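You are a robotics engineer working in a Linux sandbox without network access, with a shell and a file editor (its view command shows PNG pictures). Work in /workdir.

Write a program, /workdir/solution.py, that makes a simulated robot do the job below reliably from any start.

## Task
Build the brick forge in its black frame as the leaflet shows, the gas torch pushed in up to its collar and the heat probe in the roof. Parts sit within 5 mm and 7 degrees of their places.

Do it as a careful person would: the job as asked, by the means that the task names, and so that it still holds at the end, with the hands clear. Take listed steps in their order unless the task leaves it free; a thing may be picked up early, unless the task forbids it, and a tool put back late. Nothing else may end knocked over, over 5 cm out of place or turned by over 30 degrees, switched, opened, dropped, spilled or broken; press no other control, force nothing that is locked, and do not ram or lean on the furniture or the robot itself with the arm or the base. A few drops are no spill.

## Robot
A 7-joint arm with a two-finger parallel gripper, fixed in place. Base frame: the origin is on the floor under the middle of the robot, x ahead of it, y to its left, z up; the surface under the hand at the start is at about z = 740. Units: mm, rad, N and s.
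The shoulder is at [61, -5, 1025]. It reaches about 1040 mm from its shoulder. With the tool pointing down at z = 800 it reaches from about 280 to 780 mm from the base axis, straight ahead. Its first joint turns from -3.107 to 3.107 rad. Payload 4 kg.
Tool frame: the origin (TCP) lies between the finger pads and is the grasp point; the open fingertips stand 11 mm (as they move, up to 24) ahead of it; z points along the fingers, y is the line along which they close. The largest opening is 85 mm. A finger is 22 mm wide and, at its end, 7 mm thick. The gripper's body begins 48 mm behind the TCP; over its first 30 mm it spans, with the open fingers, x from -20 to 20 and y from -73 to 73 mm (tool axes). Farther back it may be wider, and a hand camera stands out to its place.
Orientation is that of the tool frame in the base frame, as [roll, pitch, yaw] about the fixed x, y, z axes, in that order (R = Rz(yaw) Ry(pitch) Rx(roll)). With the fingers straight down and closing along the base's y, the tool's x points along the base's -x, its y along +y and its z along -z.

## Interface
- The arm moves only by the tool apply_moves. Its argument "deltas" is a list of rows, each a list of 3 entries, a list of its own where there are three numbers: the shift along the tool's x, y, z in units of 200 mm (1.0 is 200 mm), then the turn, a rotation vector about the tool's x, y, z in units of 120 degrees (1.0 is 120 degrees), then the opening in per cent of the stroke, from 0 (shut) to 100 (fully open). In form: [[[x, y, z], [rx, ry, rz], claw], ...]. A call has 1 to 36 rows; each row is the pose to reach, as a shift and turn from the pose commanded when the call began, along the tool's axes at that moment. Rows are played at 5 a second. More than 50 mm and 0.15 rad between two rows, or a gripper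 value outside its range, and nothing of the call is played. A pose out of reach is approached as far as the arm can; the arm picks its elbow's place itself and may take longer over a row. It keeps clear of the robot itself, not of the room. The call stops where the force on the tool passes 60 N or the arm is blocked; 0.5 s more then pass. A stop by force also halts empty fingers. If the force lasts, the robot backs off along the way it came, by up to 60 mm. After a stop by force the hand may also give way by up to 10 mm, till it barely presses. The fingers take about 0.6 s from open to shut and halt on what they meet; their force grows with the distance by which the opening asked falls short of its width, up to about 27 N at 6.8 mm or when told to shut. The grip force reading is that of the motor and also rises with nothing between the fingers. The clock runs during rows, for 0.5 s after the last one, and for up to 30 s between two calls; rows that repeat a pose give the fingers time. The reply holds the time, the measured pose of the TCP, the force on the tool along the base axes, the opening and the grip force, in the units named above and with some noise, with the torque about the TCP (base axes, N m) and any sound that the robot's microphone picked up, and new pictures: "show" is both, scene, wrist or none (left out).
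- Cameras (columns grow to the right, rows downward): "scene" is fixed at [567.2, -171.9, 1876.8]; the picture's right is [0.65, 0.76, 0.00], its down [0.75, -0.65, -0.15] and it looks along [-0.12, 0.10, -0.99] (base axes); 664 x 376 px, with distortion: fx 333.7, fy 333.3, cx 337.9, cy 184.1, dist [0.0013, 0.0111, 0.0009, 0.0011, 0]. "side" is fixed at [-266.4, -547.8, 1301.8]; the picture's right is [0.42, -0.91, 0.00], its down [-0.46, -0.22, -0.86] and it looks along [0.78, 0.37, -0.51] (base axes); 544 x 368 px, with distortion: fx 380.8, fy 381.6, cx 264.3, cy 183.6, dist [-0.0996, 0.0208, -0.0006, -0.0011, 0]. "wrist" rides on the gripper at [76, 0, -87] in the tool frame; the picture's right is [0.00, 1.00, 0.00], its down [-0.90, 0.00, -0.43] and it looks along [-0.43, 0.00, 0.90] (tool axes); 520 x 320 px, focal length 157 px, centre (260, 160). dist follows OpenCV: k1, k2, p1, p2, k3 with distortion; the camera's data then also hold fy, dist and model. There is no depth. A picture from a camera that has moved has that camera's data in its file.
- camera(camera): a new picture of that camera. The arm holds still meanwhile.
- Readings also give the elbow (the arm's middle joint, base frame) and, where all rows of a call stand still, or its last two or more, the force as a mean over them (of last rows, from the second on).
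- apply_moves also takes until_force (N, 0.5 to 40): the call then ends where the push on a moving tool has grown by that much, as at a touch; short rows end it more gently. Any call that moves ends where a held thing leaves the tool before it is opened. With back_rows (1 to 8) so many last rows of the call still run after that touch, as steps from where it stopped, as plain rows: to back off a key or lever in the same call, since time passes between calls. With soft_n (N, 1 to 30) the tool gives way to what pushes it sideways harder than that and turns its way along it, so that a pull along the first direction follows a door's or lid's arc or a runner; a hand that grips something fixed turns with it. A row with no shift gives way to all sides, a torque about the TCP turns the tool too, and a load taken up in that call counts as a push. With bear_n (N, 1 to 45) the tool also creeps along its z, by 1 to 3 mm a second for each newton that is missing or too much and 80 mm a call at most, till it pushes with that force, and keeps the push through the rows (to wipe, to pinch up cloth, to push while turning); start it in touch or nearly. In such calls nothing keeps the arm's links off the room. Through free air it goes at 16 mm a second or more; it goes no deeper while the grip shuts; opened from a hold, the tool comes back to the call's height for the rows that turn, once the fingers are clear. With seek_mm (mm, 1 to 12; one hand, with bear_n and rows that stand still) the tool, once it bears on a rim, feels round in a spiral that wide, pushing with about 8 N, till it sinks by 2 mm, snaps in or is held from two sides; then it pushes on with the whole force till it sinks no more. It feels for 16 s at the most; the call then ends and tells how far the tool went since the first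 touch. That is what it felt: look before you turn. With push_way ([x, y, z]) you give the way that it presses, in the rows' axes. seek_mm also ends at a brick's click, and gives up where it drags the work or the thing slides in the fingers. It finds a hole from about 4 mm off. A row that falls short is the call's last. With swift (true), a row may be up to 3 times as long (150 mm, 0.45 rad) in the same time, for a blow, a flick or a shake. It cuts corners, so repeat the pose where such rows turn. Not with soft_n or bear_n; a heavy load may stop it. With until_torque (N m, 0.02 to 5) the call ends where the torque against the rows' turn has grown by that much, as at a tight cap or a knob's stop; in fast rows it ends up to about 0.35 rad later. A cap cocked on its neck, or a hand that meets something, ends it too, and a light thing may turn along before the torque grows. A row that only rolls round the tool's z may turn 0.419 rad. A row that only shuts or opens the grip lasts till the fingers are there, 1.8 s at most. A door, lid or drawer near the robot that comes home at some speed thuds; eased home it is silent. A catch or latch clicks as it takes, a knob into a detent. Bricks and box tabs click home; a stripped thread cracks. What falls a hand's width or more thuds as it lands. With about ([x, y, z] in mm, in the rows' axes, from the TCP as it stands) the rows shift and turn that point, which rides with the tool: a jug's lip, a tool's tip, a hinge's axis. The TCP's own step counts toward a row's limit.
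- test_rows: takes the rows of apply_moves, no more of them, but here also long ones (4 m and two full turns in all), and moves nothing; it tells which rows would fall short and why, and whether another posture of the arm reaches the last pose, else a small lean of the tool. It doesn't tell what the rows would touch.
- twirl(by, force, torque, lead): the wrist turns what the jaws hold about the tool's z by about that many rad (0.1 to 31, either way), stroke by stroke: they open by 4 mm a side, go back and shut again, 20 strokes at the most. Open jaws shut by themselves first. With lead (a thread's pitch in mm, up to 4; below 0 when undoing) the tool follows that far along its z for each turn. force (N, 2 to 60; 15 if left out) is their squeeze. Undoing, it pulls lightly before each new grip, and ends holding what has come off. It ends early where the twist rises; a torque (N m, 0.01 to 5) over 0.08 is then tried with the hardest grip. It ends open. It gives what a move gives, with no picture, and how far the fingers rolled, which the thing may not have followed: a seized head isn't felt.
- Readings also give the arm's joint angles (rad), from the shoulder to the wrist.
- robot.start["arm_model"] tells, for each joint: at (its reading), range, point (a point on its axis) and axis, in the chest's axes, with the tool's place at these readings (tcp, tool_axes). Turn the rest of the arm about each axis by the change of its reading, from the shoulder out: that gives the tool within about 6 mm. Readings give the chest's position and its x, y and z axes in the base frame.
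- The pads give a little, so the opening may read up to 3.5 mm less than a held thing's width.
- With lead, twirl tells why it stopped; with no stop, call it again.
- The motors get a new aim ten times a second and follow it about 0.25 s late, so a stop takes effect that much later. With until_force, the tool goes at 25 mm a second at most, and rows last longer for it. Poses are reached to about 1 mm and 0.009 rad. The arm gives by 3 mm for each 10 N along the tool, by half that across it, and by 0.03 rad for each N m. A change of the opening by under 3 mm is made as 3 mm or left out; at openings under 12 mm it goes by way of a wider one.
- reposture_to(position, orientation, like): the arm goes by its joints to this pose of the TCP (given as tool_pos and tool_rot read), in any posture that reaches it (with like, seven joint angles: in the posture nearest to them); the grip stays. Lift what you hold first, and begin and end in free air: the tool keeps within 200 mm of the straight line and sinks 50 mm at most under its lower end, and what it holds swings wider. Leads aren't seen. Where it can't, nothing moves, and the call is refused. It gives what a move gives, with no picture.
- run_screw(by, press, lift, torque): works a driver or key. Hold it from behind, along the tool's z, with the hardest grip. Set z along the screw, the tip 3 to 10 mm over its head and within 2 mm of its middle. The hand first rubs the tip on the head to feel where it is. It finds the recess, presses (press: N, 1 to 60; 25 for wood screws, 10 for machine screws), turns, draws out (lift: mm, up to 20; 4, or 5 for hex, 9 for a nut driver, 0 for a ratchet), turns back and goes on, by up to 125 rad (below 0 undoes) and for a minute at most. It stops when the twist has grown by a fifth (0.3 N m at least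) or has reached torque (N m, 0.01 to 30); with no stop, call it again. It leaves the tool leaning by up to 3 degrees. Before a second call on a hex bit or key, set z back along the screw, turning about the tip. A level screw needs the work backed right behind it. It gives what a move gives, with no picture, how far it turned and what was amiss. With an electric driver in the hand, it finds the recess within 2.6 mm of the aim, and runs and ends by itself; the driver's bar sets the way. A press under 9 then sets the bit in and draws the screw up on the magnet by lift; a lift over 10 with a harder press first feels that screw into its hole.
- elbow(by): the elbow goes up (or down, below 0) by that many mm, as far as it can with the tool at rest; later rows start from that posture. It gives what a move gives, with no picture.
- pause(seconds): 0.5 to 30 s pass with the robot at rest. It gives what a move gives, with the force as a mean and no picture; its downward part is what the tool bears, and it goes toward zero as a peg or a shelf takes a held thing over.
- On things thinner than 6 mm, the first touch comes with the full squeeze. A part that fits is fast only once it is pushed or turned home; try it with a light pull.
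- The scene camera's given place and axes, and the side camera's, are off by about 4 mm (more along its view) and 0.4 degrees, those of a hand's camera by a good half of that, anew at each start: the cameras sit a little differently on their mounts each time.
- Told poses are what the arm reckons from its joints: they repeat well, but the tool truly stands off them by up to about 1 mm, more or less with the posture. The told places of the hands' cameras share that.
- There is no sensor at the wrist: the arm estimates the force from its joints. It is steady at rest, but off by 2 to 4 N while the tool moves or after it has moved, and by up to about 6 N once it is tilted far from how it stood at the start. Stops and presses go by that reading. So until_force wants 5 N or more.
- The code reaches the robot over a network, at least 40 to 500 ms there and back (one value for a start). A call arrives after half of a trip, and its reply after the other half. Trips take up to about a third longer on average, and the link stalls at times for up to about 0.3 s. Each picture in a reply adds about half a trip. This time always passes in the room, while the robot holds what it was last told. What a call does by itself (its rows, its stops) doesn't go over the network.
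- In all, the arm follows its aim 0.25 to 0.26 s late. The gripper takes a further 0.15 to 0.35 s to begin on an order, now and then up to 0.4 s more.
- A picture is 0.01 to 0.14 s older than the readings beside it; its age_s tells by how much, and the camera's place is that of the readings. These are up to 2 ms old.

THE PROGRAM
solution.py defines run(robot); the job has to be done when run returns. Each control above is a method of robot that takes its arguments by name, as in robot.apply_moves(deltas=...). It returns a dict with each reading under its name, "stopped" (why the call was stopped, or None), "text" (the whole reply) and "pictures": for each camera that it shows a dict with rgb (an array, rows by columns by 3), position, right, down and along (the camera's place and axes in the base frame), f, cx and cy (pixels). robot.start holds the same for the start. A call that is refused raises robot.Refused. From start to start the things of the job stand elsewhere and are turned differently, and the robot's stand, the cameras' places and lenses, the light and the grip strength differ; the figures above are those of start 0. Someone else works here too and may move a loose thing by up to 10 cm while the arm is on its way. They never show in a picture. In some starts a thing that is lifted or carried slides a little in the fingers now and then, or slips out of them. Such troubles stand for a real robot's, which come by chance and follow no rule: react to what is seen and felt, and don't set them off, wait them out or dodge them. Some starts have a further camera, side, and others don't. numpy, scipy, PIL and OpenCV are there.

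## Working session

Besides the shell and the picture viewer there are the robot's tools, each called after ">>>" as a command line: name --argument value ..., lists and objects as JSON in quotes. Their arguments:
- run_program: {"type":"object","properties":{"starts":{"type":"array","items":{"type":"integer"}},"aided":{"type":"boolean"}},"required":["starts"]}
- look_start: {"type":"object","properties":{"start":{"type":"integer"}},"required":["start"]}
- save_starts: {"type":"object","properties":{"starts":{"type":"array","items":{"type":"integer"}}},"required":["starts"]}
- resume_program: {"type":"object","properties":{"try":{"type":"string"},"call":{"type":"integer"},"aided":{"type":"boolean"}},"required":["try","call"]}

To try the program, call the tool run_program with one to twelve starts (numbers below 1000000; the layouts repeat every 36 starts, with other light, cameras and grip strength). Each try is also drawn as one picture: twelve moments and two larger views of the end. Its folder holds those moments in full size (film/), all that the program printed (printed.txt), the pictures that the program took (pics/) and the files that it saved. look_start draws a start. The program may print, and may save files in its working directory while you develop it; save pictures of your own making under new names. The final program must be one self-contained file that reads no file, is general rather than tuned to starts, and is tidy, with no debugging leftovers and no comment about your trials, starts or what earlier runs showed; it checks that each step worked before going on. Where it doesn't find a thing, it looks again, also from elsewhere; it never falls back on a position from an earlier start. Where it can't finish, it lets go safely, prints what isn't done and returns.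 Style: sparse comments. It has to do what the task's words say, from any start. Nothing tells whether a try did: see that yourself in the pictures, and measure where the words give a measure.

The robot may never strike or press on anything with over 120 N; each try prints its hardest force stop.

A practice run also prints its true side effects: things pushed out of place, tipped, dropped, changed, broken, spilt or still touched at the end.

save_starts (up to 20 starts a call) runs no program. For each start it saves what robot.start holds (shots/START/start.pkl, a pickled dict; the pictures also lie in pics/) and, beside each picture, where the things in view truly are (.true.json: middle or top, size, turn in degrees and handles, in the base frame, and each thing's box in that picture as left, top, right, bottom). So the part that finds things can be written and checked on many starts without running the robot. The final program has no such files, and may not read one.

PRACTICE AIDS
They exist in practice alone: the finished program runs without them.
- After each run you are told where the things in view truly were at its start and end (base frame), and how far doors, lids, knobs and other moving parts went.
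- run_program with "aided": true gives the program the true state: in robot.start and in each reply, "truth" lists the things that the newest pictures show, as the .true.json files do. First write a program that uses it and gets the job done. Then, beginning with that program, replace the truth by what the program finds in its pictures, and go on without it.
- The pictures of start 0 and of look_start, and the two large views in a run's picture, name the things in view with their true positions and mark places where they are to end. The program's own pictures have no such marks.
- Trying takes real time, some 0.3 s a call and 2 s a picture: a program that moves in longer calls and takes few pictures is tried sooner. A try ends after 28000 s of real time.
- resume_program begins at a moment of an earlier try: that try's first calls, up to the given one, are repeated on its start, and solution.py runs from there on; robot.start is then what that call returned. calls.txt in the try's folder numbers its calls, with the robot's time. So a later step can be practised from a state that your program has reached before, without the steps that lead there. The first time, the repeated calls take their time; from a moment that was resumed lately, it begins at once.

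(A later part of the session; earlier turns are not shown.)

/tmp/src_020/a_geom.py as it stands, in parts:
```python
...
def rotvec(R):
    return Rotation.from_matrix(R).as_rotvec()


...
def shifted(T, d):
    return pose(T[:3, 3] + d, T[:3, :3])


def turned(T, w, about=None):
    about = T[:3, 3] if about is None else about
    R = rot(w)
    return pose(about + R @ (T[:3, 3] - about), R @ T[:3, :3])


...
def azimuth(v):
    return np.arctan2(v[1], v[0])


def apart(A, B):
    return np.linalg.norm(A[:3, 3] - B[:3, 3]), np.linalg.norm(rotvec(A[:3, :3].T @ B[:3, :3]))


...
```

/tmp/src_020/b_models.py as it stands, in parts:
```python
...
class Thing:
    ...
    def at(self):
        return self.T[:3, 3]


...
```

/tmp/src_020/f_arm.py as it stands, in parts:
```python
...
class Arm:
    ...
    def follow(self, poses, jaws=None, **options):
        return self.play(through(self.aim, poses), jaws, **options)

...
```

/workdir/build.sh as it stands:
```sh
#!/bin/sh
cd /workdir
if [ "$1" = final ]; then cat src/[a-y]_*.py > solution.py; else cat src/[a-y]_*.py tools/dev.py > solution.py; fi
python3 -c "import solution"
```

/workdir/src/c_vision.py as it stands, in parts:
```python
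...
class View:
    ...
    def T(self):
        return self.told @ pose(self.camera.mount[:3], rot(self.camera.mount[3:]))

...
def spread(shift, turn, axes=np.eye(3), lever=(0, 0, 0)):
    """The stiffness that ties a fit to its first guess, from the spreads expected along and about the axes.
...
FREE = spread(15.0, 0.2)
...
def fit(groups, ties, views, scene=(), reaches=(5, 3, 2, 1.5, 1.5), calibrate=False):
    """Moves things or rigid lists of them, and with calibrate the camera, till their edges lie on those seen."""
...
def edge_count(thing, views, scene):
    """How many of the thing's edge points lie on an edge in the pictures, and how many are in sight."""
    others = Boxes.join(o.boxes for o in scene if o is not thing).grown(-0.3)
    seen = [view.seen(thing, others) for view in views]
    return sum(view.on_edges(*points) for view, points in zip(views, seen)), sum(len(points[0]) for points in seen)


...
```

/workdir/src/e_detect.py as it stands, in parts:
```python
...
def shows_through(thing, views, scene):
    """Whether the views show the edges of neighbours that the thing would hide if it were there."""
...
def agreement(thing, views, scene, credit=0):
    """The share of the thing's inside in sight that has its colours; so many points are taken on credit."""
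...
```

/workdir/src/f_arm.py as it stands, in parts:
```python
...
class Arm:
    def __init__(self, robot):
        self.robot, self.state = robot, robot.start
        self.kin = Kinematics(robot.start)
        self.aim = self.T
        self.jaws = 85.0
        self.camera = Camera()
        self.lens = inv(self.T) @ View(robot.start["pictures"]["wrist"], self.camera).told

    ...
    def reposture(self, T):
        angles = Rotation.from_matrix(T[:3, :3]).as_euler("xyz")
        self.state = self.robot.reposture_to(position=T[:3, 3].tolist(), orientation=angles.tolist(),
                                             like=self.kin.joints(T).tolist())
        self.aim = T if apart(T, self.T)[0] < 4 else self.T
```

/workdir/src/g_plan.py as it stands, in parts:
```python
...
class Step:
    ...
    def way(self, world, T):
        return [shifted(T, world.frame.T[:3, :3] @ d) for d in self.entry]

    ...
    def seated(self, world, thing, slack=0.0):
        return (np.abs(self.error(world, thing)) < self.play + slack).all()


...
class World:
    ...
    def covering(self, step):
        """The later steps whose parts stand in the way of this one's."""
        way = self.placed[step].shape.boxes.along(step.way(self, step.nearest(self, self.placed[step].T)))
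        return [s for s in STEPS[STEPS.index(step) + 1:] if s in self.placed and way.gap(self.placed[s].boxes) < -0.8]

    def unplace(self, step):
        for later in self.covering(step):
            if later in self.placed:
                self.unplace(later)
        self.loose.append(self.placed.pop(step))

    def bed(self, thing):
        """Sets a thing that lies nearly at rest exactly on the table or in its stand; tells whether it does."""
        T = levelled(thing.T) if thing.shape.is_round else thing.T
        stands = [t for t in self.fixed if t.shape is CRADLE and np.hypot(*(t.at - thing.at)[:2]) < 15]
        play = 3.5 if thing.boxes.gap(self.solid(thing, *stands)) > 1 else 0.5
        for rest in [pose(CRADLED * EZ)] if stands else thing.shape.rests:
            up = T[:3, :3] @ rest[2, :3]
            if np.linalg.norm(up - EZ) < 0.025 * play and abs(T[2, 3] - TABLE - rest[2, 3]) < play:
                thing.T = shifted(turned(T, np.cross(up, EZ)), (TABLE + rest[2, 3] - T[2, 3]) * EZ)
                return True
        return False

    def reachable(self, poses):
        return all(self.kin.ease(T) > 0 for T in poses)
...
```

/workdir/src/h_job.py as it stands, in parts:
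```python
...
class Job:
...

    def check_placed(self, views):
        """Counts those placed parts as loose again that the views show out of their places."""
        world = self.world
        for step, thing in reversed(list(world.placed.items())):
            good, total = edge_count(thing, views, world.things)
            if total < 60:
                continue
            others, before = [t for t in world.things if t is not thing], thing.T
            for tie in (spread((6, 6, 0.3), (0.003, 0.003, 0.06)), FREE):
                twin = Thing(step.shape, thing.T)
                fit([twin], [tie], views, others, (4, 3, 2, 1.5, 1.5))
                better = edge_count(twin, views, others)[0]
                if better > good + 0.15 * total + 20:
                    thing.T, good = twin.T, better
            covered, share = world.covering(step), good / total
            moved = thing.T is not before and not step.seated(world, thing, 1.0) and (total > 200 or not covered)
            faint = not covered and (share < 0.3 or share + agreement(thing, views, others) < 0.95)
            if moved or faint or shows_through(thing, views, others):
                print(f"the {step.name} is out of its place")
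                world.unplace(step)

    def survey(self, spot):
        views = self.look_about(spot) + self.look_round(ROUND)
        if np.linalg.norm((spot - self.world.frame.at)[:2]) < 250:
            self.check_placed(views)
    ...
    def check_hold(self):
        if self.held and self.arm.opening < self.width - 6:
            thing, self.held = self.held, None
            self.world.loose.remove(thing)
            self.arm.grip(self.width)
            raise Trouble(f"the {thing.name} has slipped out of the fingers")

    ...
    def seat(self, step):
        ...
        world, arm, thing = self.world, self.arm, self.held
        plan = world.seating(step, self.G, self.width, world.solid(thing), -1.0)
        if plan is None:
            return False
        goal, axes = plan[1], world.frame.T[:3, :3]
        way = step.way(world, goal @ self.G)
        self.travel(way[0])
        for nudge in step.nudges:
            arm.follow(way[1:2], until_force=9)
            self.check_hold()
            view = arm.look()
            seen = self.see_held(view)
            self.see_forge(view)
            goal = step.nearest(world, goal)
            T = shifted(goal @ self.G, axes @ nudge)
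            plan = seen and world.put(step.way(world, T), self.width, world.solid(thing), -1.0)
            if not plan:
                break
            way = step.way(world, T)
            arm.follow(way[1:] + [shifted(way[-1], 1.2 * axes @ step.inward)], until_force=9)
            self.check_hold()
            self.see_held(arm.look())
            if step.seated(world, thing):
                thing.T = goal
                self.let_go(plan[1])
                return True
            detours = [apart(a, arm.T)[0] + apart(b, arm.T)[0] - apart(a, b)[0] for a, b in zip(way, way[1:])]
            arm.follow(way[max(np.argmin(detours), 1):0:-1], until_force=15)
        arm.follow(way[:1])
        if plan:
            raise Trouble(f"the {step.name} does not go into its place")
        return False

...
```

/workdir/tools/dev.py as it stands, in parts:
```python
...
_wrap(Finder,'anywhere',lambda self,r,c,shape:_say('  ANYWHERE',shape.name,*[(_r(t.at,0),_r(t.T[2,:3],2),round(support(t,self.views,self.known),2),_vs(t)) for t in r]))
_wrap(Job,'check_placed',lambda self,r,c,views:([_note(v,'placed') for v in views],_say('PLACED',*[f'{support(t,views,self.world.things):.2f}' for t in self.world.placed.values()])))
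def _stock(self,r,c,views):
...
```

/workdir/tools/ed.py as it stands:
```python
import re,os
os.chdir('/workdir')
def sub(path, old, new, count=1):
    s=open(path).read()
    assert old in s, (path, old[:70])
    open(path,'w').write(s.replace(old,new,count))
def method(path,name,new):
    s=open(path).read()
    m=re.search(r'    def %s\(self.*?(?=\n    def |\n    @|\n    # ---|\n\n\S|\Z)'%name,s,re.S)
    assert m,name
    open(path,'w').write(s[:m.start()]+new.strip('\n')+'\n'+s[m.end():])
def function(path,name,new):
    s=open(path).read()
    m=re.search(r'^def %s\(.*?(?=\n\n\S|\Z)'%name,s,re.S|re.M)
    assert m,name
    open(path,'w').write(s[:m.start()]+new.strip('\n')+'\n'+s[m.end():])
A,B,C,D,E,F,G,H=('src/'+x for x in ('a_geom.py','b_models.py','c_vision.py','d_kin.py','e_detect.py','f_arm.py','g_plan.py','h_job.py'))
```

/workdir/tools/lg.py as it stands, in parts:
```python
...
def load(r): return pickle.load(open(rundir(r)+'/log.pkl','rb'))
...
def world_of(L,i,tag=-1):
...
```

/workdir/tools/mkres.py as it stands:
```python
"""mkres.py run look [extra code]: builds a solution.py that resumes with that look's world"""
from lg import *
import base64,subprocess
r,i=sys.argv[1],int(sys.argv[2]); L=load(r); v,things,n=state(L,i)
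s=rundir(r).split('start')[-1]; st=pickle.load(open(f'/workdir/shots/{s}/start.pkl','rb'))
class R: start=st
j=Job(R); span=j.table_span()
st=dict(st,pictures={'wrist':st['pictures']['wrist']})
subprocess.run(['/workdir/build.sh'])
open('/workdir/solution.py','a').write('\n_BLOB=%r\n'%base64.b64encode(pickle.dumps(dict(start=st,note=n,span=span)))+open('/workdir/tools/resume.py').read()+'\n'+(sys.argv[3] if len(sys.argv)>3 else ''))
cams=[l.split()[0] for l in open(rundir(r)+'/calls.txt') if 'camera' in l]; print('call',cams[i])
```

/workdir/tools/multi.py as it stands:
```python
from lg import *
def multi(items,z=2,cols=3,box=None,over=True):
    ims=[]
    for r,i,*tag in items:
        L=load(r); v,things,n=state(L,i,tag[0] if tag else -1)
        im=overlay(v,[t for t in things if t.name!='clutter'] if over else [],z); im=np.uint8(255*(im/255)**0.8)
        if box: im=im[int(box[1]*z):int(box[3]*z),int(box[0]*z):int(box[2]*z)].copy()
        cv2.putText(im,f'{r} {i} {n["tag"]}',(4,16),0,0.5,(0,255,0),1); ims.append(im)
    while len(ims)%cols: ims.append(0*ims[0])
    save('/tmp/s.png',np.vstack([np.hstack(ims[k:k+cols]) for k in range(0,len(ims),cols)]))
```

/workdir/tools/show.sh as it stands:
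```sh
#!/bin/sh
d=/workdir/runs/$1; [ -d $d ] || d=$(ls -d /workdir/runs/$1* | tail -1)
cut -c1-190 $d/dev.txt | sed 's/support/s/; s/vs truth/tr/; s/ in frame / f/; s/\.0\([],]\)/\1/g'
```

```bash
cd /workdir; cut -c1-100 runs/025_start36/offs.txt | sed 's/\.0\([],]\)/\1/g' | head -150
```

```text
t9 play 1   off [0.1,0.5,0.2] [0,1,-0] at [180,-470,1030] q6 0.73 
t12 play 8   off [0.1,-0.5,1] [-2,-1,-4] at [453,-286,1030] q6 0.74 
t14 play 8   off [-0.5,0,-0.2] [-5,-3,-2] at [544,32,1029] q6 0.75 
t16 play 4   off [0.2,0.1,0.4] [4,1,-1] at [436,-89,1051] q6 1.29 
t19 play 7   off [-0.4,-0,0.2] [-2,2,2] at [260,-330,1051] q6 1.29 
t32 play 7   off [0.4,0,-0.1] [3,2,-1] at [440,-268,972] q6 1.14 
t33 play 6   off [-0,0.2,-0.5] [-1,-2,4] at [538,-169,907] q6 1.05 
t36 play 9   off [0.1,0.2,0] [-2,2,-0] at [511,-178,908] q6 1.02 
t38 play 8   off [-0.1,-0.1,-0.4] [-2,-2,-0] at [491,-183,908] q6 1.01 
t41 play 9   off [0.5,0.4,-0.2] [-2,-0,1] at [506,-207,908] q6 1.09 
t43 ELBOW 38 off [0.2,0.6,-0.2]
t45 play 8   off [0.3,0.5,-0.2] [-2,0,-0] at [516,-225,908] q6 1.06 
t52 play 7   off [0.1,-0.1,-0.5] [2,-4,-2] at [649,-201,885] q6 1.26 
t54 play 7   off [-0.1,0.8,-1] [-1,-0,-0] at [732,-150,852] q6 1.42 
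t56 play 4   off [-0.3,0.5,-0.7] [-1,2,-4] at [732,-150,852] q6 1.42 
t60 play 7  [8] off [0.1,0.2,-0.3] [2,-0,-4] at [732,-150,768] q6 1.24 
t62 play 1   off [-0.1,0.2,0.1] [-1,2,-4] at [732,-150,768] q6 1.24 
t65 play 8 held  off [0.6,0.2,-0.1] [2,-0,-4] at [733,-150,868] q6 1.46 
t68 play 7 held  off [0.6,0.3,0.6] [0,2,2] at [646,-180,908] q6 1.28 
t70 play 6 held  off [0.5,-0.2,-0.8] [0,-1,-1] at [552,-185,891] q6 1.04 
t73 play 2 held [9] off [-0.2,0.6,0] [0,-1,-1] at [552,-184,830] q6 0.89 
t77 play 5 held [9] off [0.3,0.2,0.7] [0,-6,2] at [556,-187,782] q6 0.79 
t79 play 1   off [0.1,0.2,1] [-1,-4,2] at [555,-187,782] q6 0.79 
t81 play 6   off [0.3,0.3,-0.1] [0,-0,2] at [555,-187,858] q6 0.95 
t84 play 12   off [-0.1,0,0.2] [-2,2,4] at [535,-14,861] q6 0.87 
t86 play 4   off [0.8,0.1,0] [-2,3,-3] at [536,-14,861] q6 0.87 
t89 play 4  [8] off [0.5,0.4,-0.6] [-2,2,-3] at [536,-14,811] q6 0.74 
t91 play 1   off [0.4,0.5,-0.4] [-2,3,-3] at [536,-14,811] q6 0.73 
t94 play 8 held  off [0.2,0.5,0.6] [-2,3,-3] at [536,-14,912] q6 1.00 
t97 play 12 held  off [0.6,-0.1,-0.2] [2,1,-1] at [561,-86,948] q6 1.17 
t100 play 12 held  off [0.7,-0.1,0.3] [-3,-1,6] at [572,-165,936] q6 1.22 
t102 ELBOW 31 off [0.4,0.4,-0.1]
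t105 play 2 held [9] off [0.2,-0.1,-0.5] [-1,1,-3] at [572,-165,867] q6 1.03 
t109 play 6 held [9] off [0.3,-0.1,1.6] [-2,2,-0] at [588,-156,831] q6 0.98 
t111 play 1   off [-0.1,0.3,1.6] [0,2,-2] at [587,-156,831] q6 0.98 
t113 play 4   off [0.3,-0.5,0.2] [-2,2,-0] at [588,-156,876] q6 1.08 
t116 play 10   off [0.4,0.2,-0.1] [1,-1,2] at [646,-100,874] q6 1.15 
t119 play 10   off [0.3,-0.4,-0.1] [4,-1,2] at [696,-26,870] q6 1.26 
t121 play 10   off [-0.1,0.3,-0.6] [1,-0,-0] at [728,61,864] q6 1.39 
t124 play 9   off [0.2,0.4,-0.4] [2,2,-3] at [739,125,859] q6 1.48 
t126 play 4   off [0.7,-0.2,-0.2] [2,2,3] at [739,124,859] q6 1.48 
t128 play 4  [8] off [0.3,-0,-0] [2,2,3] at [739,124,811] q6 1.38 
t130 play 1   off [0.2,0.1,0.2] [2,2,3] at [738,124,812] q6 1.38 
t133 play 8 held  off [0.6,0.4,-0.4] [2,2,3] at [739,124,911] q6 1.63 
t136 play 8 held  off [0.2,0.1,0.2] [-3,2,2] at [657,-99,932] q6 1.37 
t138 play 7 held  off [-0.2,0.3,-0.1] [-1,2,-3] at [532,-205,934] q6 1.16 
t142 play 2 held [9] off [0.1,-0.1,-0.1] [-1,-0,-1] at [532,-205,866] q6 0.98 
t145 play 6 held [9] off [0.7,0.7,2.4] [4,6,-1] at [524,-220,831] q6 0.90 
t148 play 1   off [0.6,0.8,2.4] [4,6,-1] at [524,-220,831] q6 0.90 
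t149 play 4   off [0.5,0.2,0.8] [-3,3,-1] at [524,-221,876] q6 1.02 
t153 play 11   off [0.8,0.1,-0.2] [2,-1,3] at [470,-156,888] q6 0.94 
t154 ELBOW 27 off [0.5,0,0.2]
t157 play 10   off [0.1,-0.3,-0.3] [-2,-2,-3] at [415,-111,859] q6 0.71 
t160 play 4   off [0.1,-0.6,0.1] [-2,-4,0] at [415,-111,860] q6 0.71 
t163 play 5  [8] off [0.4,0.8,0.1] [-2,-4,0] at [416,-110,803] q6 0.53 
t164 play 1   off [0.3,0.8,0.2] [-2,-2,0] at [416,-110,803] q6 0.54 
t167 play 8 held  off [0,0.2,0.5] [-2,-4,0] at [415,-110,903] q6 0.85 
t170 play 11 held  off [0.7,0.4,0.2] [-0,0,1] at [594,-225,932] q6 1.26 
t172 play 1 held [9] off [0.3,-0.1,-0.4] [-2,-1,3] at [594,-226,907] q6 1.20 
t176 play 6 held [9] off [0.5,-0.2,1.8] [-3,1,2] at [599,-230,839] q6 1.06 
t178 play 1   off [0.6,-0.1,-0.6] [-3,1,2] at [599,-230,837] q6 1.06 
t179 play 4   off [0.3,-0.5,0.3] [-2,-1,2] at [598,-231,884] q6 1.16 
t183 play 11   off [1.2,0.6,-0.2] [-6,1,-0] at [686,-162,888] q6 1.29 
t185 play 10   off [0.3,-0.2,0.3] [-1,-1,3] at [754,-64,889] q6 1.43 
t189 play 10   off [0.3,0,1] [-1,2,-1] at [783,15,857] q6 1.43 
t191 play 4   off [1,0.5,1.3] [-2,2,3] at [783,15,858] q6 1.43 
t195 play 6  [8] off [0.8,-0.4,0.8] [-2,2,3] at [788,22,774] q6 1.28 
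t196 play 1   off [0.9,-0.2,1] [-2,2,3] at [788,22,774] q6 1.28 
t199 play 8 held  off [0.6,0.3,1.3] [-2,2,3] at [788,23,874] q6 1.52 
t203 play 11 held  off [0.5,0.2,0.7] [-0,-0,-2] at [588,-223,921] q6 1.15 
t204 ELBOW 28 off [0.7,0.4,0.9]
t206 play 1 held [9] off [0.2,0.2,0.6] [-0,-0,-2] at [588,-223,897] q6 1.08 
t209 play 5 held [9] off [0.1,0.8,1.6] [2,-3,-2] at [591,-226,871] q6 1.03 
t210 play 1   off [0.9,-0.4,0.5] [2,-3,-2] at [592,-228,870] q6 1.02 
t213 play 4   off [0.8,-0.4,-0.2] [2,-3,-2] at [587,-232,915] q6 1.13 
t216 play 7   off [-0.1,-0.1,0.2] [-0,0,4] at [394,-370,881] q6 0.93 
t218 play 7   off [0.8,0.2,0.1] [-2,-2,-0] at [198,-390,855] q6 0.74 
t220 play 4   off [-0,0.6,0] [-2,-2,2] at [197,-391,855] q6 0.74 
t225 play 7  [8] off [0.2,0.1,-0.1] [-2,-2,2] at [197,-391,765] q6 0.49 
t226 play 1   off [0.4,0,0.1] [-2,-2,2] at [198,-391,765] q6 0.49 
t229 play 8 held  off [0.5,-0.3,0.8] [-2,-4,2] at [198,-392,866] q6 0.78 
t232 play 10 held  off [0.7,0.2,0.3] [3,-2,-5] at [328,-350,880] q6 0.88 
t235 play 10 held  off [-0.2,0.5,0.4] [0,4,-2] at [455,-251,899] q6 1.01 
t237 ELBOW 30 off [0.5,-0.3,0.4]
t239 play 9 held  off [0.7,0.2,0.4] [-1,1,0] at [522,-153,912] q6 1.04 
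t241 play 1 held [9] off [0.4,-0.2,-0.4] [-1,1,0] at [521,-154,887] q6 0.97 
t244 play 5 held [9] off [0.5,-0,1.6] [-1,-3,-0] at [519,-150,862] q6 0.90 
t246 play 1   off [0.3,-0,-0.4] [-2,-1,-0] at [519,-150,860] q6 0.90 
t247 play 4   off [-0,-0.1,0.5] [-0,-2,-0] at [518,-150,907] q6 1.02 
t252 play 11   off [-0,-0.3,-0] [-2,-4,2] at [514,-266,901] q6 1.07 
t255 play 11   off [0.9,0.3,0.1] [2,4,-5] at [474,-394,893] q6 1.16 
t258 play 10   off [0.1,-0.7,1.1] [-4,-0,4] at [426,-473,855] q6 1.17 
t259 ELBOW 35 off [0.9,-0,-0.5]
t262 play 4   off [1,-0.4,-0.5] [-2,-0,0] at [426,-472,853] q6 1.13 
t265 play 4  [8] off [0.3,0.6,-0.2] [-2,-0,0] at [426,-471,798] q6 1.02 
t267 play 1   off [0.3,0.4,0.1] [-2,2,2] at [426,-472,799] q6 1.02 
t270 play 8 held  off [0.3,0.1,-0.3] [2,2,2] at [426,-472,898] q6 1.24 
t273 play 7 held  off [-0,-1,-0] [-4,4,-1] at [512,-341,946] q6 1.28 
t276 play 6 held  off [0.6,-0.6,0.8] [1,-1,2] at [556,-188,958] q6 1.24 
t277 play 1 held [9] off [0.3,0,0.3] [3,-1,2] at [556,-188,936] q6 1.18 
t280 play 4 held [9] off [1.1,-0.4,2.4] [1,3,0] at [556,-188,895] q6 1.07 
t283 play 1   off [0.8,-0.3,2.5] [1,3,0] at [556,-188,895] q6 1.07 
t284 play 4   off [0.3,-0,0.4] [1,3,0] at [556,-188,939] q6 1.18 
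t289 play 9   off [0.1,0.3,0.6] [1,-0,-1] at [387,-320,864] q6 0.76 
t293 play 4   off [0.5,-0.2,0.3] [1,-0,-2] at [388,-320,864] q6 0.76 
t297 play 7  [8] off [0.2,0.1,-0.1] [1,-0,-2] at [383,-340,769] q6 0.52 
t299 play 1   off [0.2,0.1,-0.2] [1,-0,-2] at [383,-340,769] q6 0.52 
t303 play 8 held  off [-0,-0.7,0.7] [1,-2,-2] at [383,-341,870] q6 0.78 
t308 play 12 held  off [0.8,0,-0.1] [0,0,-6] at [400,-321,900] q6 0.89 
t311 play 12 held  off [0.6,-0.4,-0.3] [1,-2,-3] at [432,-298,900] q6 0.97 
t314 play 11 held  off [0.7,-0.4,-0.1] [-1,-1,1] at [459,-284,875] q6 0.99 
t316 play 2 held [9] off [-0,-0.3,0.3] [-1,-1,1] at [461,-281,834] q6 0.90 
t322 play 5 held [9] off [-0.1,-0.8,0.3] [-1,4,3] at [490,-254,810] q6 0.83 
t324 play 1   off [0.2,-0.4,0.9] [2,-4,1] at [490,-253,810] q6 0.83 
t326 play 5   off [0.4,-0.1,0.8] [4,-4,1] at [479,-264,866] q6 0.96 
t333 play 12   off [0.3,-0.2,1.1] [1,-1,2] at [550,-260,933] q6 1.31 
t336 play 12   off [-0.4,-0.8,0.6] [-2,-4,-3] at [648,-220,932] q6 1.66 
t338 play 11   off [0.6,-0.5,1] [3,-0,-1] at [700,-175,866] q6 1.79 
t342 play 4   off [-0,-0.5,0.7] [0,3,-3] at [698,-175,866] q6 1.78 
t347 play 8  [8] off [-0,-0.6,0] [2,3,-3] at [688,-205,769] q6 1.51 
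t348 play 1   off [0.3,-0.5,0.4] [0,3,-3] at [688,-205,769] q6 1.51 
t351 play 8 held  off [0.1,-0.5,1.2] [0,4,-3] at [688,-205,871] q6 1.72 
t356 play 11 held  off [0.2,0.4,1.1] [1,1,0] at [585,-358,902] q6 1.54 
t358 play 11 held  off [0.5,0.1,0.9] [1,-3,3] at [403,-463,904] q6 1.21 
t361 play 11 held  off [-0.6,0.7,0.5] [-5,-0,-3] at [214,-475,908] q6 0.98 
t364 play 10 held  off [-0.1,0.2,0.9] [-2,3,-2] at [118,-448,872] q6 0.80 
t365 ELBOW 26 off [-0.2,-0,1]
t367 play 3 held  off [-0.3,-0,0.3] [1,2,-4] at [118,-448,800] q6 0.62 
t369 play 1 held [6] off [0.1,-0.1,0.8] [3,0,-2] at [118,-448,769] q6 0.56 
t370 play 1   off [0.1,-0.1,0.9] [3,0,-2] at [118,-448,770] q6 0.56 
t372 play 7   off [0.6,-0.3,0.9] [-1,1,0] at [93,-432,853] q6 0.73 
t376 play 11   off [0.3,-0.1,0.4] [-2,-2,-1] at [87,-425,888] q6 0.76 
t378 play 10   off [0.4,0.3,0.6] [-1,-2,-2] at [79,-419,889] q6 0.69 
t381 play 10   off [0.1,0.5,0.9] [-0,5,-0] at [72,-417,864] q6 0.55 
t384 play 4  [15] off [-0.3,-0.3,1] [-1,3,-1] at [71,-418,909] q6 0.68 
t386 play 9   off [0.3,-0.1,1] [-1,-0,2] at [86,-406,918] q6 0.86 
t389 play 9   off [0.4,-0.5,0.5] [-2,-1,-1] at [75,-401,932] q6 1.00 
t391 play 9   off [0.4,-0,0.7] [-2,3,-2] at [55,-409,954] q6 1.07 
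t394 play 10   off [0.2,-0.3,0.7] [1,1,-1] at [64,-425,954] q6 1.07 
t396 play 9   off [0.2,0.7,0.8] [-2,-2,-0] at [72,-435,954] q6 1.08 
t399 play 10   off [0.4,0.1,0.9] [-1,-0,1] at [82,-421,954] q6 1.05 
t402 play 9   off [0.7,0,0.5] [-2,-2,1] at [89,-410,953] q6 1.04 
t404 play 9   off [1,0,1] [-1,2,1] at [136,-447,989] q6 0.88 
t406 play 9   off [0,0.2,0.6] [2,1,-1] at [180,-471,1030] q6 0.74 
t410 play 11   off [0.4,0.5,0.7] [0,3,1] at [454,-285,1030] q6 0.73 
t412 play 11   off [0.1,-0.2,0.5] [-2,-0,1] at [545,32,1030] q6 0.74 
t415 play 7   off [0.4,0.1,1] [-4,2,-0] at [436,-89,1052] q6 1.29 
t418 play 10   off [0.1,-0.1,1.2] [-0,-4,-3] at [261,-330,1052] q6 1.29 
t428 play 11   off [-0.2,0.2,0.6] [0,3,3] at [66,-413,870] q6 0.57 
t430 ELBOW 38 off [0.1,0.2,0.9]
```

```bash
cd /workdir; python3 - <<'E'
import sys; sys.path.insert(0,'tools')
from ed import *
sub(F,"        self.aim = self.T\n        self.jaws = 85.0\n","        self.aim, self.rests = self.T, 0\n        self.jaws = 85.0\n")
sub(F,"                self.aim = self.T\n                return False\n        return True\n",'''                self.aim, self.rests = self.T, 0
                return False
        return True

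    def reckon(self):
        """A stop leaves the commanded pose unknown; the readings in free air since then tell it on average."""
        self.rests = min(self.rests + 1, 10)
        turn, shift = rotvec(self.T[:3, :3] @ self.aim[:3, :3].T), (self.T - self.aim)[:3, 3]
        self.aim = shifted(turned(self.aim, turn / self.rests), shift / self.rests)
''')
sub(F,"                return False\n            q, elbow","                return False\n            self.reckon()\n            q, elbow")
sub(F,"        self.aim = T if apart(T, self.T)[0] < 4 else self.T\n","        self.aim, self.rests = self.T, 0\n")
sub(H,"""            arm.follow(way[1:2], until_force=9)
            self.check_hold()
""","""            if arm.follow(way[1:2], until_force=9):
                arm.reckon()
            self.check_hold()
""")
sub(H,"""            arm.follow(way[max(np.argmin(detours), 1):0:-1], until_force=15)
""","""            if arm.follow(way[max(np.argmin(detours), 1):0:-1], until_force=15):
                arm.reckon()
""")
method(H,'check_placed','''
    def check_placed(self, views):
        """Counts those placed parts as loose again that the views show out of their places."""
        world = self.world
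        for step, thing in reversed(list(world.placed.items())):
            good, total = edge_count(thing, views, world.things)
            covered = world.covering(step)
            if total < (200 if covered else 60):
                continue
            others, best = [t for t in world.things if t is not thing], thing
            for tie in (spread((6, 6, 0.3), (0.003, 0.003, 0.06)), FREE):
                twin = Thing(step.shape, best.T)
                fit([twin], [tie], views, others, (4, 3, 2, 1.5, 1.5))
                better = edge_count(twin, views, others)[0]
                if better > good + 0.15 * total + 20:
                    best, good = twin, better
            moved = best is not thing and not step.seated(world, best, 1.0)
            faint = not covered and (good / total < 0.3 or good / total + agreement(best, views, others) < 0.95)
            if moved or not covered:
                thing.T = best.T
            if moved or faint or shows_through(thing, views, others):
                print(f"the {step.name} is out of its place")
                world.unplace(step)
''')
E
./build.sh; cd tools; ./show.sh 022_start34 | sed -n '/drilled wall/,$p' | head -24; grep -h "^MOVE" ../runs/02[0-2]*/dev.txt | awk '{for(i=1;i<=NF;i++) if($i=="cost" && $(i+1)>2.2) print}' | cut -c1-130 | grep -v "probe\|torch" | head -30
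```

```text
MOVE wall brick -> drilled wall cost 4.8 width 32.0 open 58 G [2,0,33] z [0.35,0.25,-0.9] real 157
TROUBLE something new lies near the wall brick
STOCK True 9 ['leafl', 'probe', 'torch', 'clutt'] holes [0.61,3.62] crown [[0.04,0.77],[2.72,2.63]]
MOVE wall brick -> drilled wall cost 4.8 width 32.0 open 58 G [2,0,33] z [0.35,0.25,-0.9] real 183
  #26 confirm wall brick [618,652.9,778] moved [0.3,-0.2,-0] s 0.97 colour 0.98 tr [0,-0.1,0] tilt 0
   t177 play 1 jaws 0/36.8  off [0.6,-1,4.3] [6,-6,2] F [1,-2,4]  
  #27 held wall brick shift [-0,0,0] turn [0,-0,0] s 0.16 tr [-12.8,-39,94.1] tilt 33 f[135.4,387.5,137.1]
   t183 play 10 jaws 0/0.0  off [8.3,132.1,-67.7] [-195,-7,-732] F [-1,-0,1] stopped in row 1: the held thing left the tool; the commande 
TROUBLE the wall brick has slipped out of the fingers
STOCK True 9 ['leafl', 'probe', 'torch', 'clutt'] holes [0.75,0.43] crown [[0.03,0.77],[2.79,2.62]]
TROUBLE the drilled wall cannot be reached
STOCK True 9 ['leafl', 'probe', 'torch', 'clutt', 'clutt'] holes [0.73,0.86] crown [[0.05,1.12],[3.28,2.99]]
TROUBLE the drilled wall cannot be reached
STOCK True 9 ['leafl', 'probe', 'torch', 'clutt'] holes [0.71,1.29] crown [[0.03,0.89],[2.82,2.63]]
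TROUBLE the drilled wall cannot be reached
STOCK True 9 ['leafl', 'probe', 'torch', 'clutt', 'clutt'] holes [0.72,1.72] crown [[0.05,1.12],[3.41,2.99]]
TROUBLE the drilled wall cannot be reached
STOCK True 9 ['leafl', 'probe', 'torch', 'clutt'] holes [0.71,2.15] crown [[0.03,0.89],[2.74,2.63]]
TROUBLE the drilled wall cannot be reached
STOCK True 9 ['leafl', 'probe', 'torch', 'clutt', 'clutt'] holes [0.71,2.58] crown [[0.04,1.12],[2.86,2.99]]
TROUBLE the drilled wall cannot be reached
STOCK True 9 ['leafl', 'probe', 'torch', 'clutt'] holes [0.71,3.01] crown [[0.02,0.89],[3.17,3.16]]
TROUBLE the drilled wall cannot be reached
TROUBLE the drilled wall could not be placed
MOVE hearth slab -> hearth slab cost 2.3 width 55.0 open 81 G [-4.0,0.0,21.0] z [0.17,0.16,-0.97] real 169
MOVE hearth slab -> hearth slab cost 2.5 width 55.0 open 63 G [0.0,0.0,17.0] z [-0.0,0.08,-1.0] real 62
MOVE door brick -> right door cost 3.7 width 40.0 open 52 G [-8.0,0.0,43.0] z [-0.22,0.22,-0.95] real 619
MOVE drilled roof brick -> drilled roof brick cost 2.6 width 52.0 open 78 G [0.0,7.0,35.0] z [0.43,0.21,-0.88] real 313
MOVE drilled roof brick -> drilled roof brick cost 2.6 width 52.0 open 78 G [0.0,7.0,35.0] z [0.43,0.21,-0.88] real 359
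MOVE hearth slab -> hearth slab cost 2.4 width 55.0 open 81 G [-5.0,0.0,20.0] z [0.34,0.12,-0.93] real 75
MOVE drilled roof brick -> drilled roof brick cost 3.1 width 52.0 open 70 G [0.0,-28.0,33.0] z [0.05,-0.11,-0.99] real 412
MOVE hearth slab -> hearth slab cost 3.1 width 55.0 open 81 G [0.0,0.0,17.0] z [0.09,0.12,-0.99] real 86
MOVE hearth slab -> hearth slab cost 3.1 width 55.0 open 81 G [0.0,0.0,17.0] z [0.09,0.12,-0.99] real 126
MOVE wall brick -> drilled wall cost 4.8 width 32.0 open 58 G [2.0,0.0,33.0] z [0.35,0.25,-0.9] real 157
MOVE wall brick -> drilled wall cost 4.8 width 32.0 open 58 G [2.0,0.0,33.0] z [0.35,0.25,-0.9] real 183
MOVE wall brick -> drilled wall cost 2.7 width 32.0 open 58 G [2.0,0.0,33.0] z [0.28,-0.0,-0.96] real 160
```

```bash
cd /workdir/tools; python3 -c "
from multi import *
multi([('022_start34',26),('022_start34',27),('022_start34',28),('022_start34',29)],1.5,2)
L=load('022_start34')
w,v,h,n=world_of(L,26)
print(w.kin.shoulder,w.kin.upper,w.kin.fore,w.kin.tool,w.kin.limits.round(2))
for t in w.things: print(t.name,t.at.round(),np.degrees(azimuth(t.T[:3,0])).round())
print(w.table,w.half)
"; grep -h -B1 -A5 "cost [2-9]\.[0-9].*z \[0\.[2-9]" ../runs/0[01]*/dev.txt | grep -A4 "^MOVE wall" | cut -c1-150 | head -60
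```

```text
[6.0000e+01 1.0000e-01 1.0247e+03] 420.7684636471701 314.45141119098184 309.5002100160838 [[-3.05  3.05]
 [-2.2   2.2 ]
 [-3.05  3.05]
 [ 0.03  2.53]
 [-3.05  3.05]
 [-2.04  2.04]
 [-3.05  3.05]]
frame [474. 260. 740.] 0.0
hearth slab [474. 260. 764.] -180.0
wall brick [475. 305. 798.] -180.0
leaflet [712. 243. 740.] -0.0
probe stand [555. 105. 740.] 0.0
torch stand [445. -63. 740.] 0.0
clutter [ 791. -191.  740.] 11.0
wall brick [618. 653. 778.] 158.0
drilled roof brick [631. 242. 766.] 141.0
roof brick [298. 483. 756.] 14.0
roof brick [ 545. -145.  756.] 85.0
door brick [654.   1. 781.] 124.0
door brick [361. 173. 781.] 167.0
back brick [590. 509. 770.] 69.0
heat probe [287. 170. 750.] 88.0
gas torch [495. -11. 759.] 45.0
[[ 1.0000000e+00  2.4492936e-16  0.0000000e+00  5.7600000e+02]
 [-2.4492936e-16  1.0000000e+00  0.0000000e+00  2.4000000e+02]
 [ 0.0000000e+00  0.0000000e+00  1.0000000e+00  7.4000000e+02]
 [ 0.0000000e+00  0.0000000e+00  0.0000000e+00  1.0000000e+00]] [348. 594.]
MOVE wall brick -> drilled wall cost 2.7 width 32.0 open 58 G [2.0,0.0,33.0] z [0.28,-0.0,-0.96] real 133
  #18 confirm wall brick [641.4,516.3,778.0] moved [-0.2,-1.0,-0.0] support 0.75 colour 0.96 vs truth [-0.6,-0.7,0.0] tilt 0
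  #19 held wall brick shift [0.8,0.5,2.0] turn [-6.0,-2.0,3.0] support 0.90 vs truth [-1.1,-0.7,0.3] tilt 8 in frame [110.5,351.2,140.3]
  #20 held wall brick shift [0.5,-0.7,-0.1] turn [-2.0,10.0,-1.0] support 0.95 vs truth [0.3,-0.2,0.2] tilt 0 in frame [-5.1,-29.2,93.3]
  #20 forge [0.09,0.16,0.03] -0.3
--
MOVE wall brick -> plain wall cost 4.7 width 32.0 open 58 G [-1.0,0.0,33.0] z [0.28,0.27,-0.92] real 107
  #13 confirm wall brick [731.1,498.0,778.0] moved [-0.8,-0.3,-0.0] support 0.90 colour 0.97 vs truth [0.1,-1.0,-0.0] tilt 0
TROUBLE the fingers did not close on the wall brick
  NOT STAYING wall brick [731.0,498.0,778.0] 0.24 0.80
STOCK True 10 ['leafl', 'probe', 'torch', 'clutt', 'clutt'] holes [0.5,1.15] [0.04,1.29] crown [[0.03,0.98],[3.2,3.63]]
MOVE wall brick -> plain wall cost 4.7 width 32.0 open 58 G [-1.0,0.0,33.0] z [0.28,0.27,-0.92] real 149
  #21 confirm wall brick [741.8,503.6,778.0] moved [0.2,-0.3,-0.0] support 0.88 colour 0.97 vs truth [-0.2,-1.4,0.0] tilt 0
TROUBLE the fingers did not close on the wall brick
  NOT STAYING wall brick [742.0,504.0,778.0] 0.31 0.81
STOCK True 10 ['leafl', 'probe', 'torch', 'clutt'] holes [0.53,1.47] [0.03,1.08] crown [[0.03,0.98],[3.15,3.63]]
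MOVE wall brick -> plain wall cost 5.6 width 32.0 open 58 G [-2.0,0.0,41.0] z [0.34,0.31,-0.89] real 189
  #27 confirm wall brick [752.7,509.0,778.0] moved [0.3,-1.1,-0.0] support 0.84 colour 0.96 vs truth [0.7,-1.0,-0.0] tilt 0
TROUBLE the fingers did not close on the wall brick
STOCK True 10 ['leafl', 'probe', 'torch', 'clutt'] holes [0.54,1.78] [0.03,2.31] crown [[0.03,0.98],[3.11,3.63]]
MOVE wall brick -> plain wall cost 5.6 width 32.0 open 58 G [-2.0,0.0,41.0] z [0.33,0.31,-0.89] real 224
  #33 confirm wall brick [757.4,511.9,778.0] moved [4.7,2.9,0.0] support 0.80 colour 0.97 vs truth [0.4,-1.1,0.0] tilt 0
TROUBLE the fingers did not close on the wall brick
TROUBLE the plain wall could not be placed
END real 240
--
MOVE wall brick -> drilled wall cost 3.3 width 32.0 open 58 G [-1.0,0.0,33.0] z [0.23,0.08,-0.97] real 149
  #20 confirm wall brick [850.0,-28.7,778.0] moved [-0.7,-0.5,-0.0] support 0.82 colour 0.98 vs truth [-0.0,0.3,0.0] tilt 0
  #21 held wall brick shift [0.6,0.5,1.6] turn [2.0,-3.0,2.0] support 0.94 vs truth [-0.1,0.4,0.2] tilt 12 in frame [40.2,314.3,140.3]
  #22 held wall brick shift [-0.4,0.0,-0.1] turn [1.0,-5.0,-2.0] support 0.95 vs truth [-0.1,0.6,0.2] tilt 0 in frame [-3.5,-28.5,93.3]
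  #22 forge [-0.09,0.4,0.04] 1.5
--
MOVE wall brick -> drilled wall cost 4.2 width 32.0 open 58 G [-3.0,0.0,33.0] z [0.38,0.26,-0.89] real 176
TROUBLE something new lies near the wall brick
STOCK True 9 ['leafl', 'probe', 'torch', 'clutt'] holes [0.3,0.02] crown [[0.01,0.48],[2.57,2.44]]
MOVE wall brick -> drilled wall cost 4.2 width 32.0 open 58 G [-3.0,0.0,33.0] z [0.38,0.26,-0.89] real 200
  #27 confirm wall brick [766.2,507.7,778.0] moved [-0.1,0.2,-0.0] support 0.96 colour 0.97 vs truth [-0.8,-0.3,0.0] tilt 0
  #28 held wall brick shift [2.1,-0.0,1.2] turn [2.0,-8.0,1.0] support 0.94 vs truth [-0.7,0.3,0.1] tilt 17 in frame [136.4,334.9,138.1]
  #29 held wall brick shift [-0.1,0.1,0.0] turn [-0.0,2.0,1.0] support 0.92 vs truth [-0.9,-0.0,0.3] tilt 0 in frame [-4.1,-28.3,93.4]
  #29 forge [0.16,0.27,0.04] -1.1
--
MOVE wall brick -> plain wall cost 4.7 width 32.0 open 58 G [-1.0,0.0,33.0] z [0.28,0.27,-0.92] real 119
  #13 confirm wall brick [731.9,498.0,778.0] moved [0.2,-0.1,-0.0] support 0.90 colour 0.97 vs truth [0.9,-1.0,0.0] tilt 0
   t99 play 1 jaws 0/38.0  off [-0.4,-0.2,3.4] [-2.0,-3.0,-0.0] F [-2.0,-0.0,3.0]  
  #14 held wall brick shift [0.4,0.5,-3.4] turn [7.0,1.0,-0.0] support 0.86 vs truth [0.6,-1.1,-0.0] tilt 20 in frame [160.8,239.6,135.0]
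  #15 held wall brick shift [-0.6,-0.5,0.4] turn [2.0,-4.0,-1.0] support 0.88 vs truth [-0.2,-0.3,-0.9] tilt 1 in frame [-3.9,27.3,93.1]
```

View /tmp/s.png

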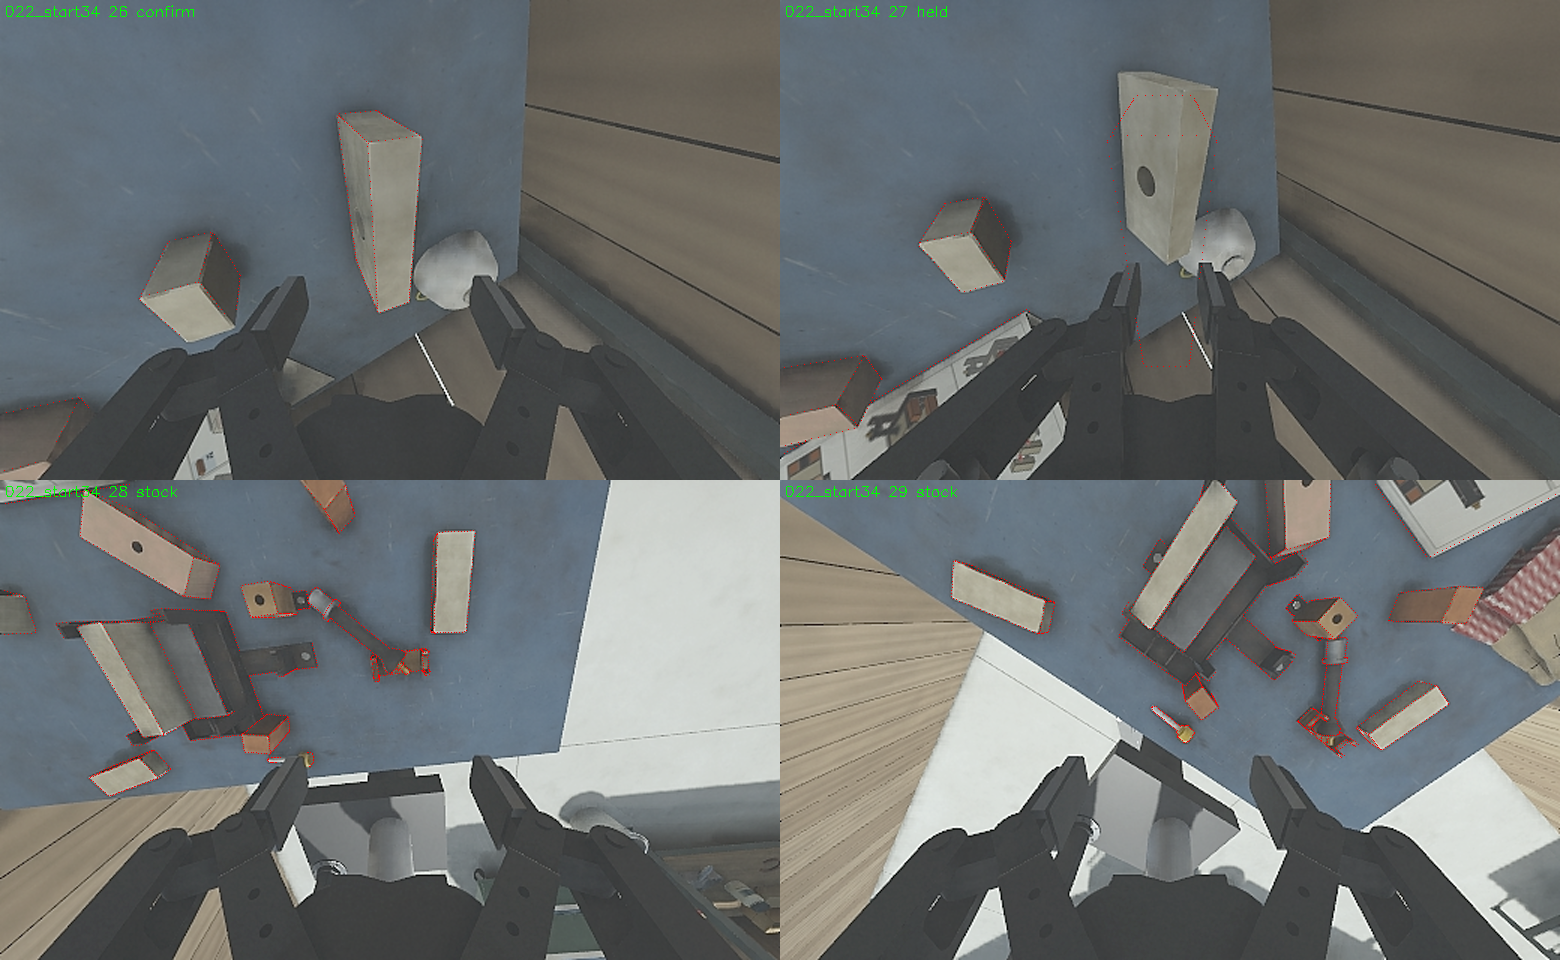

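```bash
cd /workdir/tools; cat resume.py; ls ../shots; python3 -c "
from multi import *
L=load('022_start34')
for i in range(26,45): print(i,[n['tag'] for n in L[i]['notes']],L[i]['tool'][:3,3].round())
w,v,h,n=world_of(L,35)
for t in w.things: print(t.name,t.at.round(),np.degrees(azimuth(t.T[:3,0])).round(),t.T[2,:3].round(2))
"
```

```text
# ---- dev: resume with the world of a logged look
_ALL={s.name:s for s in (FRAME,HOLDER,CRADLE,LEAFLET,HEARTH,WALL,BACK,ROOF,CROWN,DOOR,TORCH,PROBE)}
_RES=pickle.loads(__import__('base64').b64decode(_BLOB))
_arm_init=Arm.__init__
def _ainit(self,robot):
    class R: pass
    r=R(); r.start=_RES['start']; _arm_init(self,r); self.robot=robot; self.state=robot.pause(seconds=0.5); self.aim=self.T
    self.jaws=self.opening
Arm.__init__=_ainit
def _first(self):
    self.arm.look(); n=_RES['note']; self.arm.camera.mount[:]=n['mount']; self.arm.camera.table=n['table']
    things=[Thing(_ALL.get(a) or Shape('clutter',Boxes([0,0,h[2]],h)),T.copy()) for a,T,h in n['things']]
    w=self.world=World(self.kin,*n['board']); w.frame=things[0]
    for t in things[1:]:
        s=next((s for s in STEPS if s.shape is t.shape and s not in w.placed and s.seated(w,t,1.5)),None)
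        if s: w.placed[s]=t
        else: (w.loose if t.shape in PARTS else w.fixed).append(t)
    self.stands=[t for t in w.fixed if t.name!='clutter']; self.span=_RES['span']; self.home=self.arm.aim
    for t in w.loose:
        if t.shape is WALL: t.hole=np.zeros(2)
Job.first_survey=_first
0
1
10
11
12
13
14
15
16
17
18
19
2
20
21
22
23
24
25
26
27
28
29
3
30
31
32
33
34
35
4
5
6
7
8
9
26 ['pre-confirm', 'confirm'] [590. 634. 873.]
27 ['pre-held', 'held'] [603. 636. 912.]
28 ['stock'] [ 443.  -44. 1050.]
29 ['stock'] [ 366.  236. 1050.]
30 ['stock'] [ 344.  395. 1029.]
31 ['stock'] [ 528.  130. 1030.]
32 ['stock'] [ 506. -192. 1030.]
33 ['stock'] [ 493. -204.  953.]
34 ['stock'] [ 524. -199.  953.]
35 ['stock'] [ 506. -172.  953.]
36 ['stock'] [ 506. -190. 1029.]
37 ['stock'] [ 528.  130. 1029.]
38 ['stock'] [ 344.  395. 1030.]
39 ['stock'] [ 365.  237. 1051.]
40 ['stock'] [ 443.  -44. 1051.]
41 ['stock'] [434. -60. 953.]
42 ['stock'] [463. -46. 953.]
43 ['stock'] [438. -26. 953.]
44 ['stock'] [ 444.  -44. 1052.]
frame [474. 260. 740.] 0.0 [-0.  0.  1.]
hearth slab [474. 260. 764.] -180.0 [-0.01  0.    1.  ]
wall brick [475. 305. 798.] -180.0 [0. 0. 1.]
leaflet [712. 243. 740.] -0.0 [-0.  0.  1.]
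probe stand [555. 105. 740.] 0.0 [-0. -0.  1.]
torch stand [445. -63. 740.] 0.0 [0. 0. 1.]
clutter [ 791. -190.  740.] 11.0 [0. 0. 1.]
clutter [788.  48. 740.] 90.0 [0. 0. 1.]
drilled roof brick [631. 242. 766.] 141.0 [0. 0. 1.]
roof brick [298. 483. 756.] 14.0 [-0. -0.  1.]
roof brick [ 545. -145.  756.] 85.0 [0. 0. 1.]
door brick [654.   1. 781.] 124.0 [ 0. -0.  1.]
door brick [361. 173. 781.] 167.0 [-0.  0.  1.]
back brick [590. 509. 770.] 69.0 [-0.  0.  1.]
heat probe [287. 170. 750.] 88.0 [-0.13 -0.    0.99]
gas torch [495. -11. 759.] 45.0 [-0.03  0.    1.  ]
wall brick [637. 724. 756.] 152.0 [-0.  1.  0.]
```

```bash
cd /workdir/tools; python3 mkres.py 022_start34 32 '
def _build(self):
    self.first_survey(); w=self.world; arm=self.arm
    t=max(w.loose,key=lambda t:np.hypot(*t.at[:2]))
    for k in range(1):
        out=heading(azimuth(t.at-self.kin.shoulder))
        tip=t.at+16*EZ-18*out
        for lean in np.arange(0.3,1.1,0.05):
            z=np.sin(lean)*out-np.cos(lean)*EZ
            T=facing(tip-fingertip(0)*z+11*np.sin(lean)*EZ,z,out)
            if self.kin.ease(shifted(T,-5*EZ))>0: break
        print("lean",lean,T[:3,3])
        up=w.rise(T,EZ,hand(0))
        self.travel(up[-1],85); arm.look(); arm.grip(0)
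        arm.follow(up[::-1]+[shifted(T,-6*EZ)],until_force=8)
        print(arm.T[:3,3]-T[:3,3],arm.state["ft_force"],arm.state["stopped"])
        arm.follow([shifted(arm.aim,-3*EZ)])
        print(arm.T[:3,3]-T[:3,3],arm.state["ft_force"],arm.state["stopped"])
        for i in range(4):
            arm.play(between(arm.aim,shifted(arm.aim,-20*out),7))
            r=arm.robot.camera(camera="wrist"); print(arm.T[:3,3]-T[:3,3],arm.state["ft_force"],[x["centre"] for x in r["truth"] if "drilled wall" in x["name"]])
        arm.follow([shifted(arm.aim,80*EZ)]); arm.look()
Job.build=_build
'
```

```text
call 95
```

>>> resume_program --try "022_start34" --call 95 --aided true

```text
start 34: the program ran to its end; ended at 240 s after 20 calls; force stops 0; side effects: none; picture: runs/026_start34/film.png
truly, at the start (base frame, mm): hearth slab middle [512.0, 413.0, 751.0], turned -97.0 degrees; plain wall brick middle [427.0, 595.0, 778.0], turned 86.0 degrees; drilled wall brick middle [618.0, 653.0, 778.0], turned -112.0 degrees; back brick middle [591.0, 509.0, 770.0], turned 159.0 degrees; roof brick middle [298.0, 483.0, 756.0], turned 104.0 degrees; door brick middle [362.0, 173.0, 781.0], turned 78.0 degrees; roof brick middle [545.0, -145.0, 756.0], turned -5.0 degrees; door brick middle [654.0, 1.0, 781.0], turned 35.0 degrees; drilled roof brick middle [631.0, 242.0, 766.0], turned -129.0 degrees; gas torch middle [495.0, -11.0, 763.0], turned -134.0 degrees; heat probe middle [288.0, 171.0, 750.0], turned 1.0 degrees
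truly, at the end (base frame, mm): hearth slab middle [475.0, 260.0, 765.0], turned -90.0 degrees; plain wall brick middle [476.0, 305.0, 798.0], turned 90.0 degrees; drilled wall brick middle [638.0, 724.0, 756.0], turned -121.0 degrees; back brick middle [591.0, 509.0, 770.0], turned 159.0 degrees; roof brick middle [298.0, 483.0, 756.0], turned 104.0 degrees; door brick middle [362.0, 173.0, 781.0], turned 78.0 degrees; roof brick middle [545.0, -145.0, 756.0], turned -5.0 degrees; door brick middle [654.0, 1.0, 781.0], turned 35.0 degrees; drilled roof brick middle [631.0, 242.0, 766.0], turned -129.0 degrees; gas torch middle [495.0, -11.0, 763.0], turned -134.0 degrees; heat probe middle [288.0, 171.0, 750.0], turned 1.0 degrees
lean 0.5999999999999999 [616.84241828 699.6278377  798.13139447]
[-0.94241828  0.5721623  -0.13139447] [-0.5, -2.0, 6.1] None
[-0.44241828  1.2721623  -0.33139447] [-2.0, -2.9, 7.4] None
[-13.94241828 -15.3278377   -7.43139447] [0.8, 0.7, 3.1] [[638.0, 724.0, 756.0]]
[-25.44241828 -30.6278377   -7.93139447] [0.7, 0.6, -0.4] [[638.0, 724.0, 756.0]]
[-37.54241828 -47.1278377   -8.13139447] [0.5, 0.2, -0.2] [[638.0, 724.0, 756.0]]
[-50.94241828 -62.4278377   -8.93139447] [1.2, 1.2, -0.4] [[638.0, 724.0, 756.0]]
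not done: drilled wall, back brick, back roof brick, front roof brick, drilled roof brick, gas torch, heat probe, left door, right door
```

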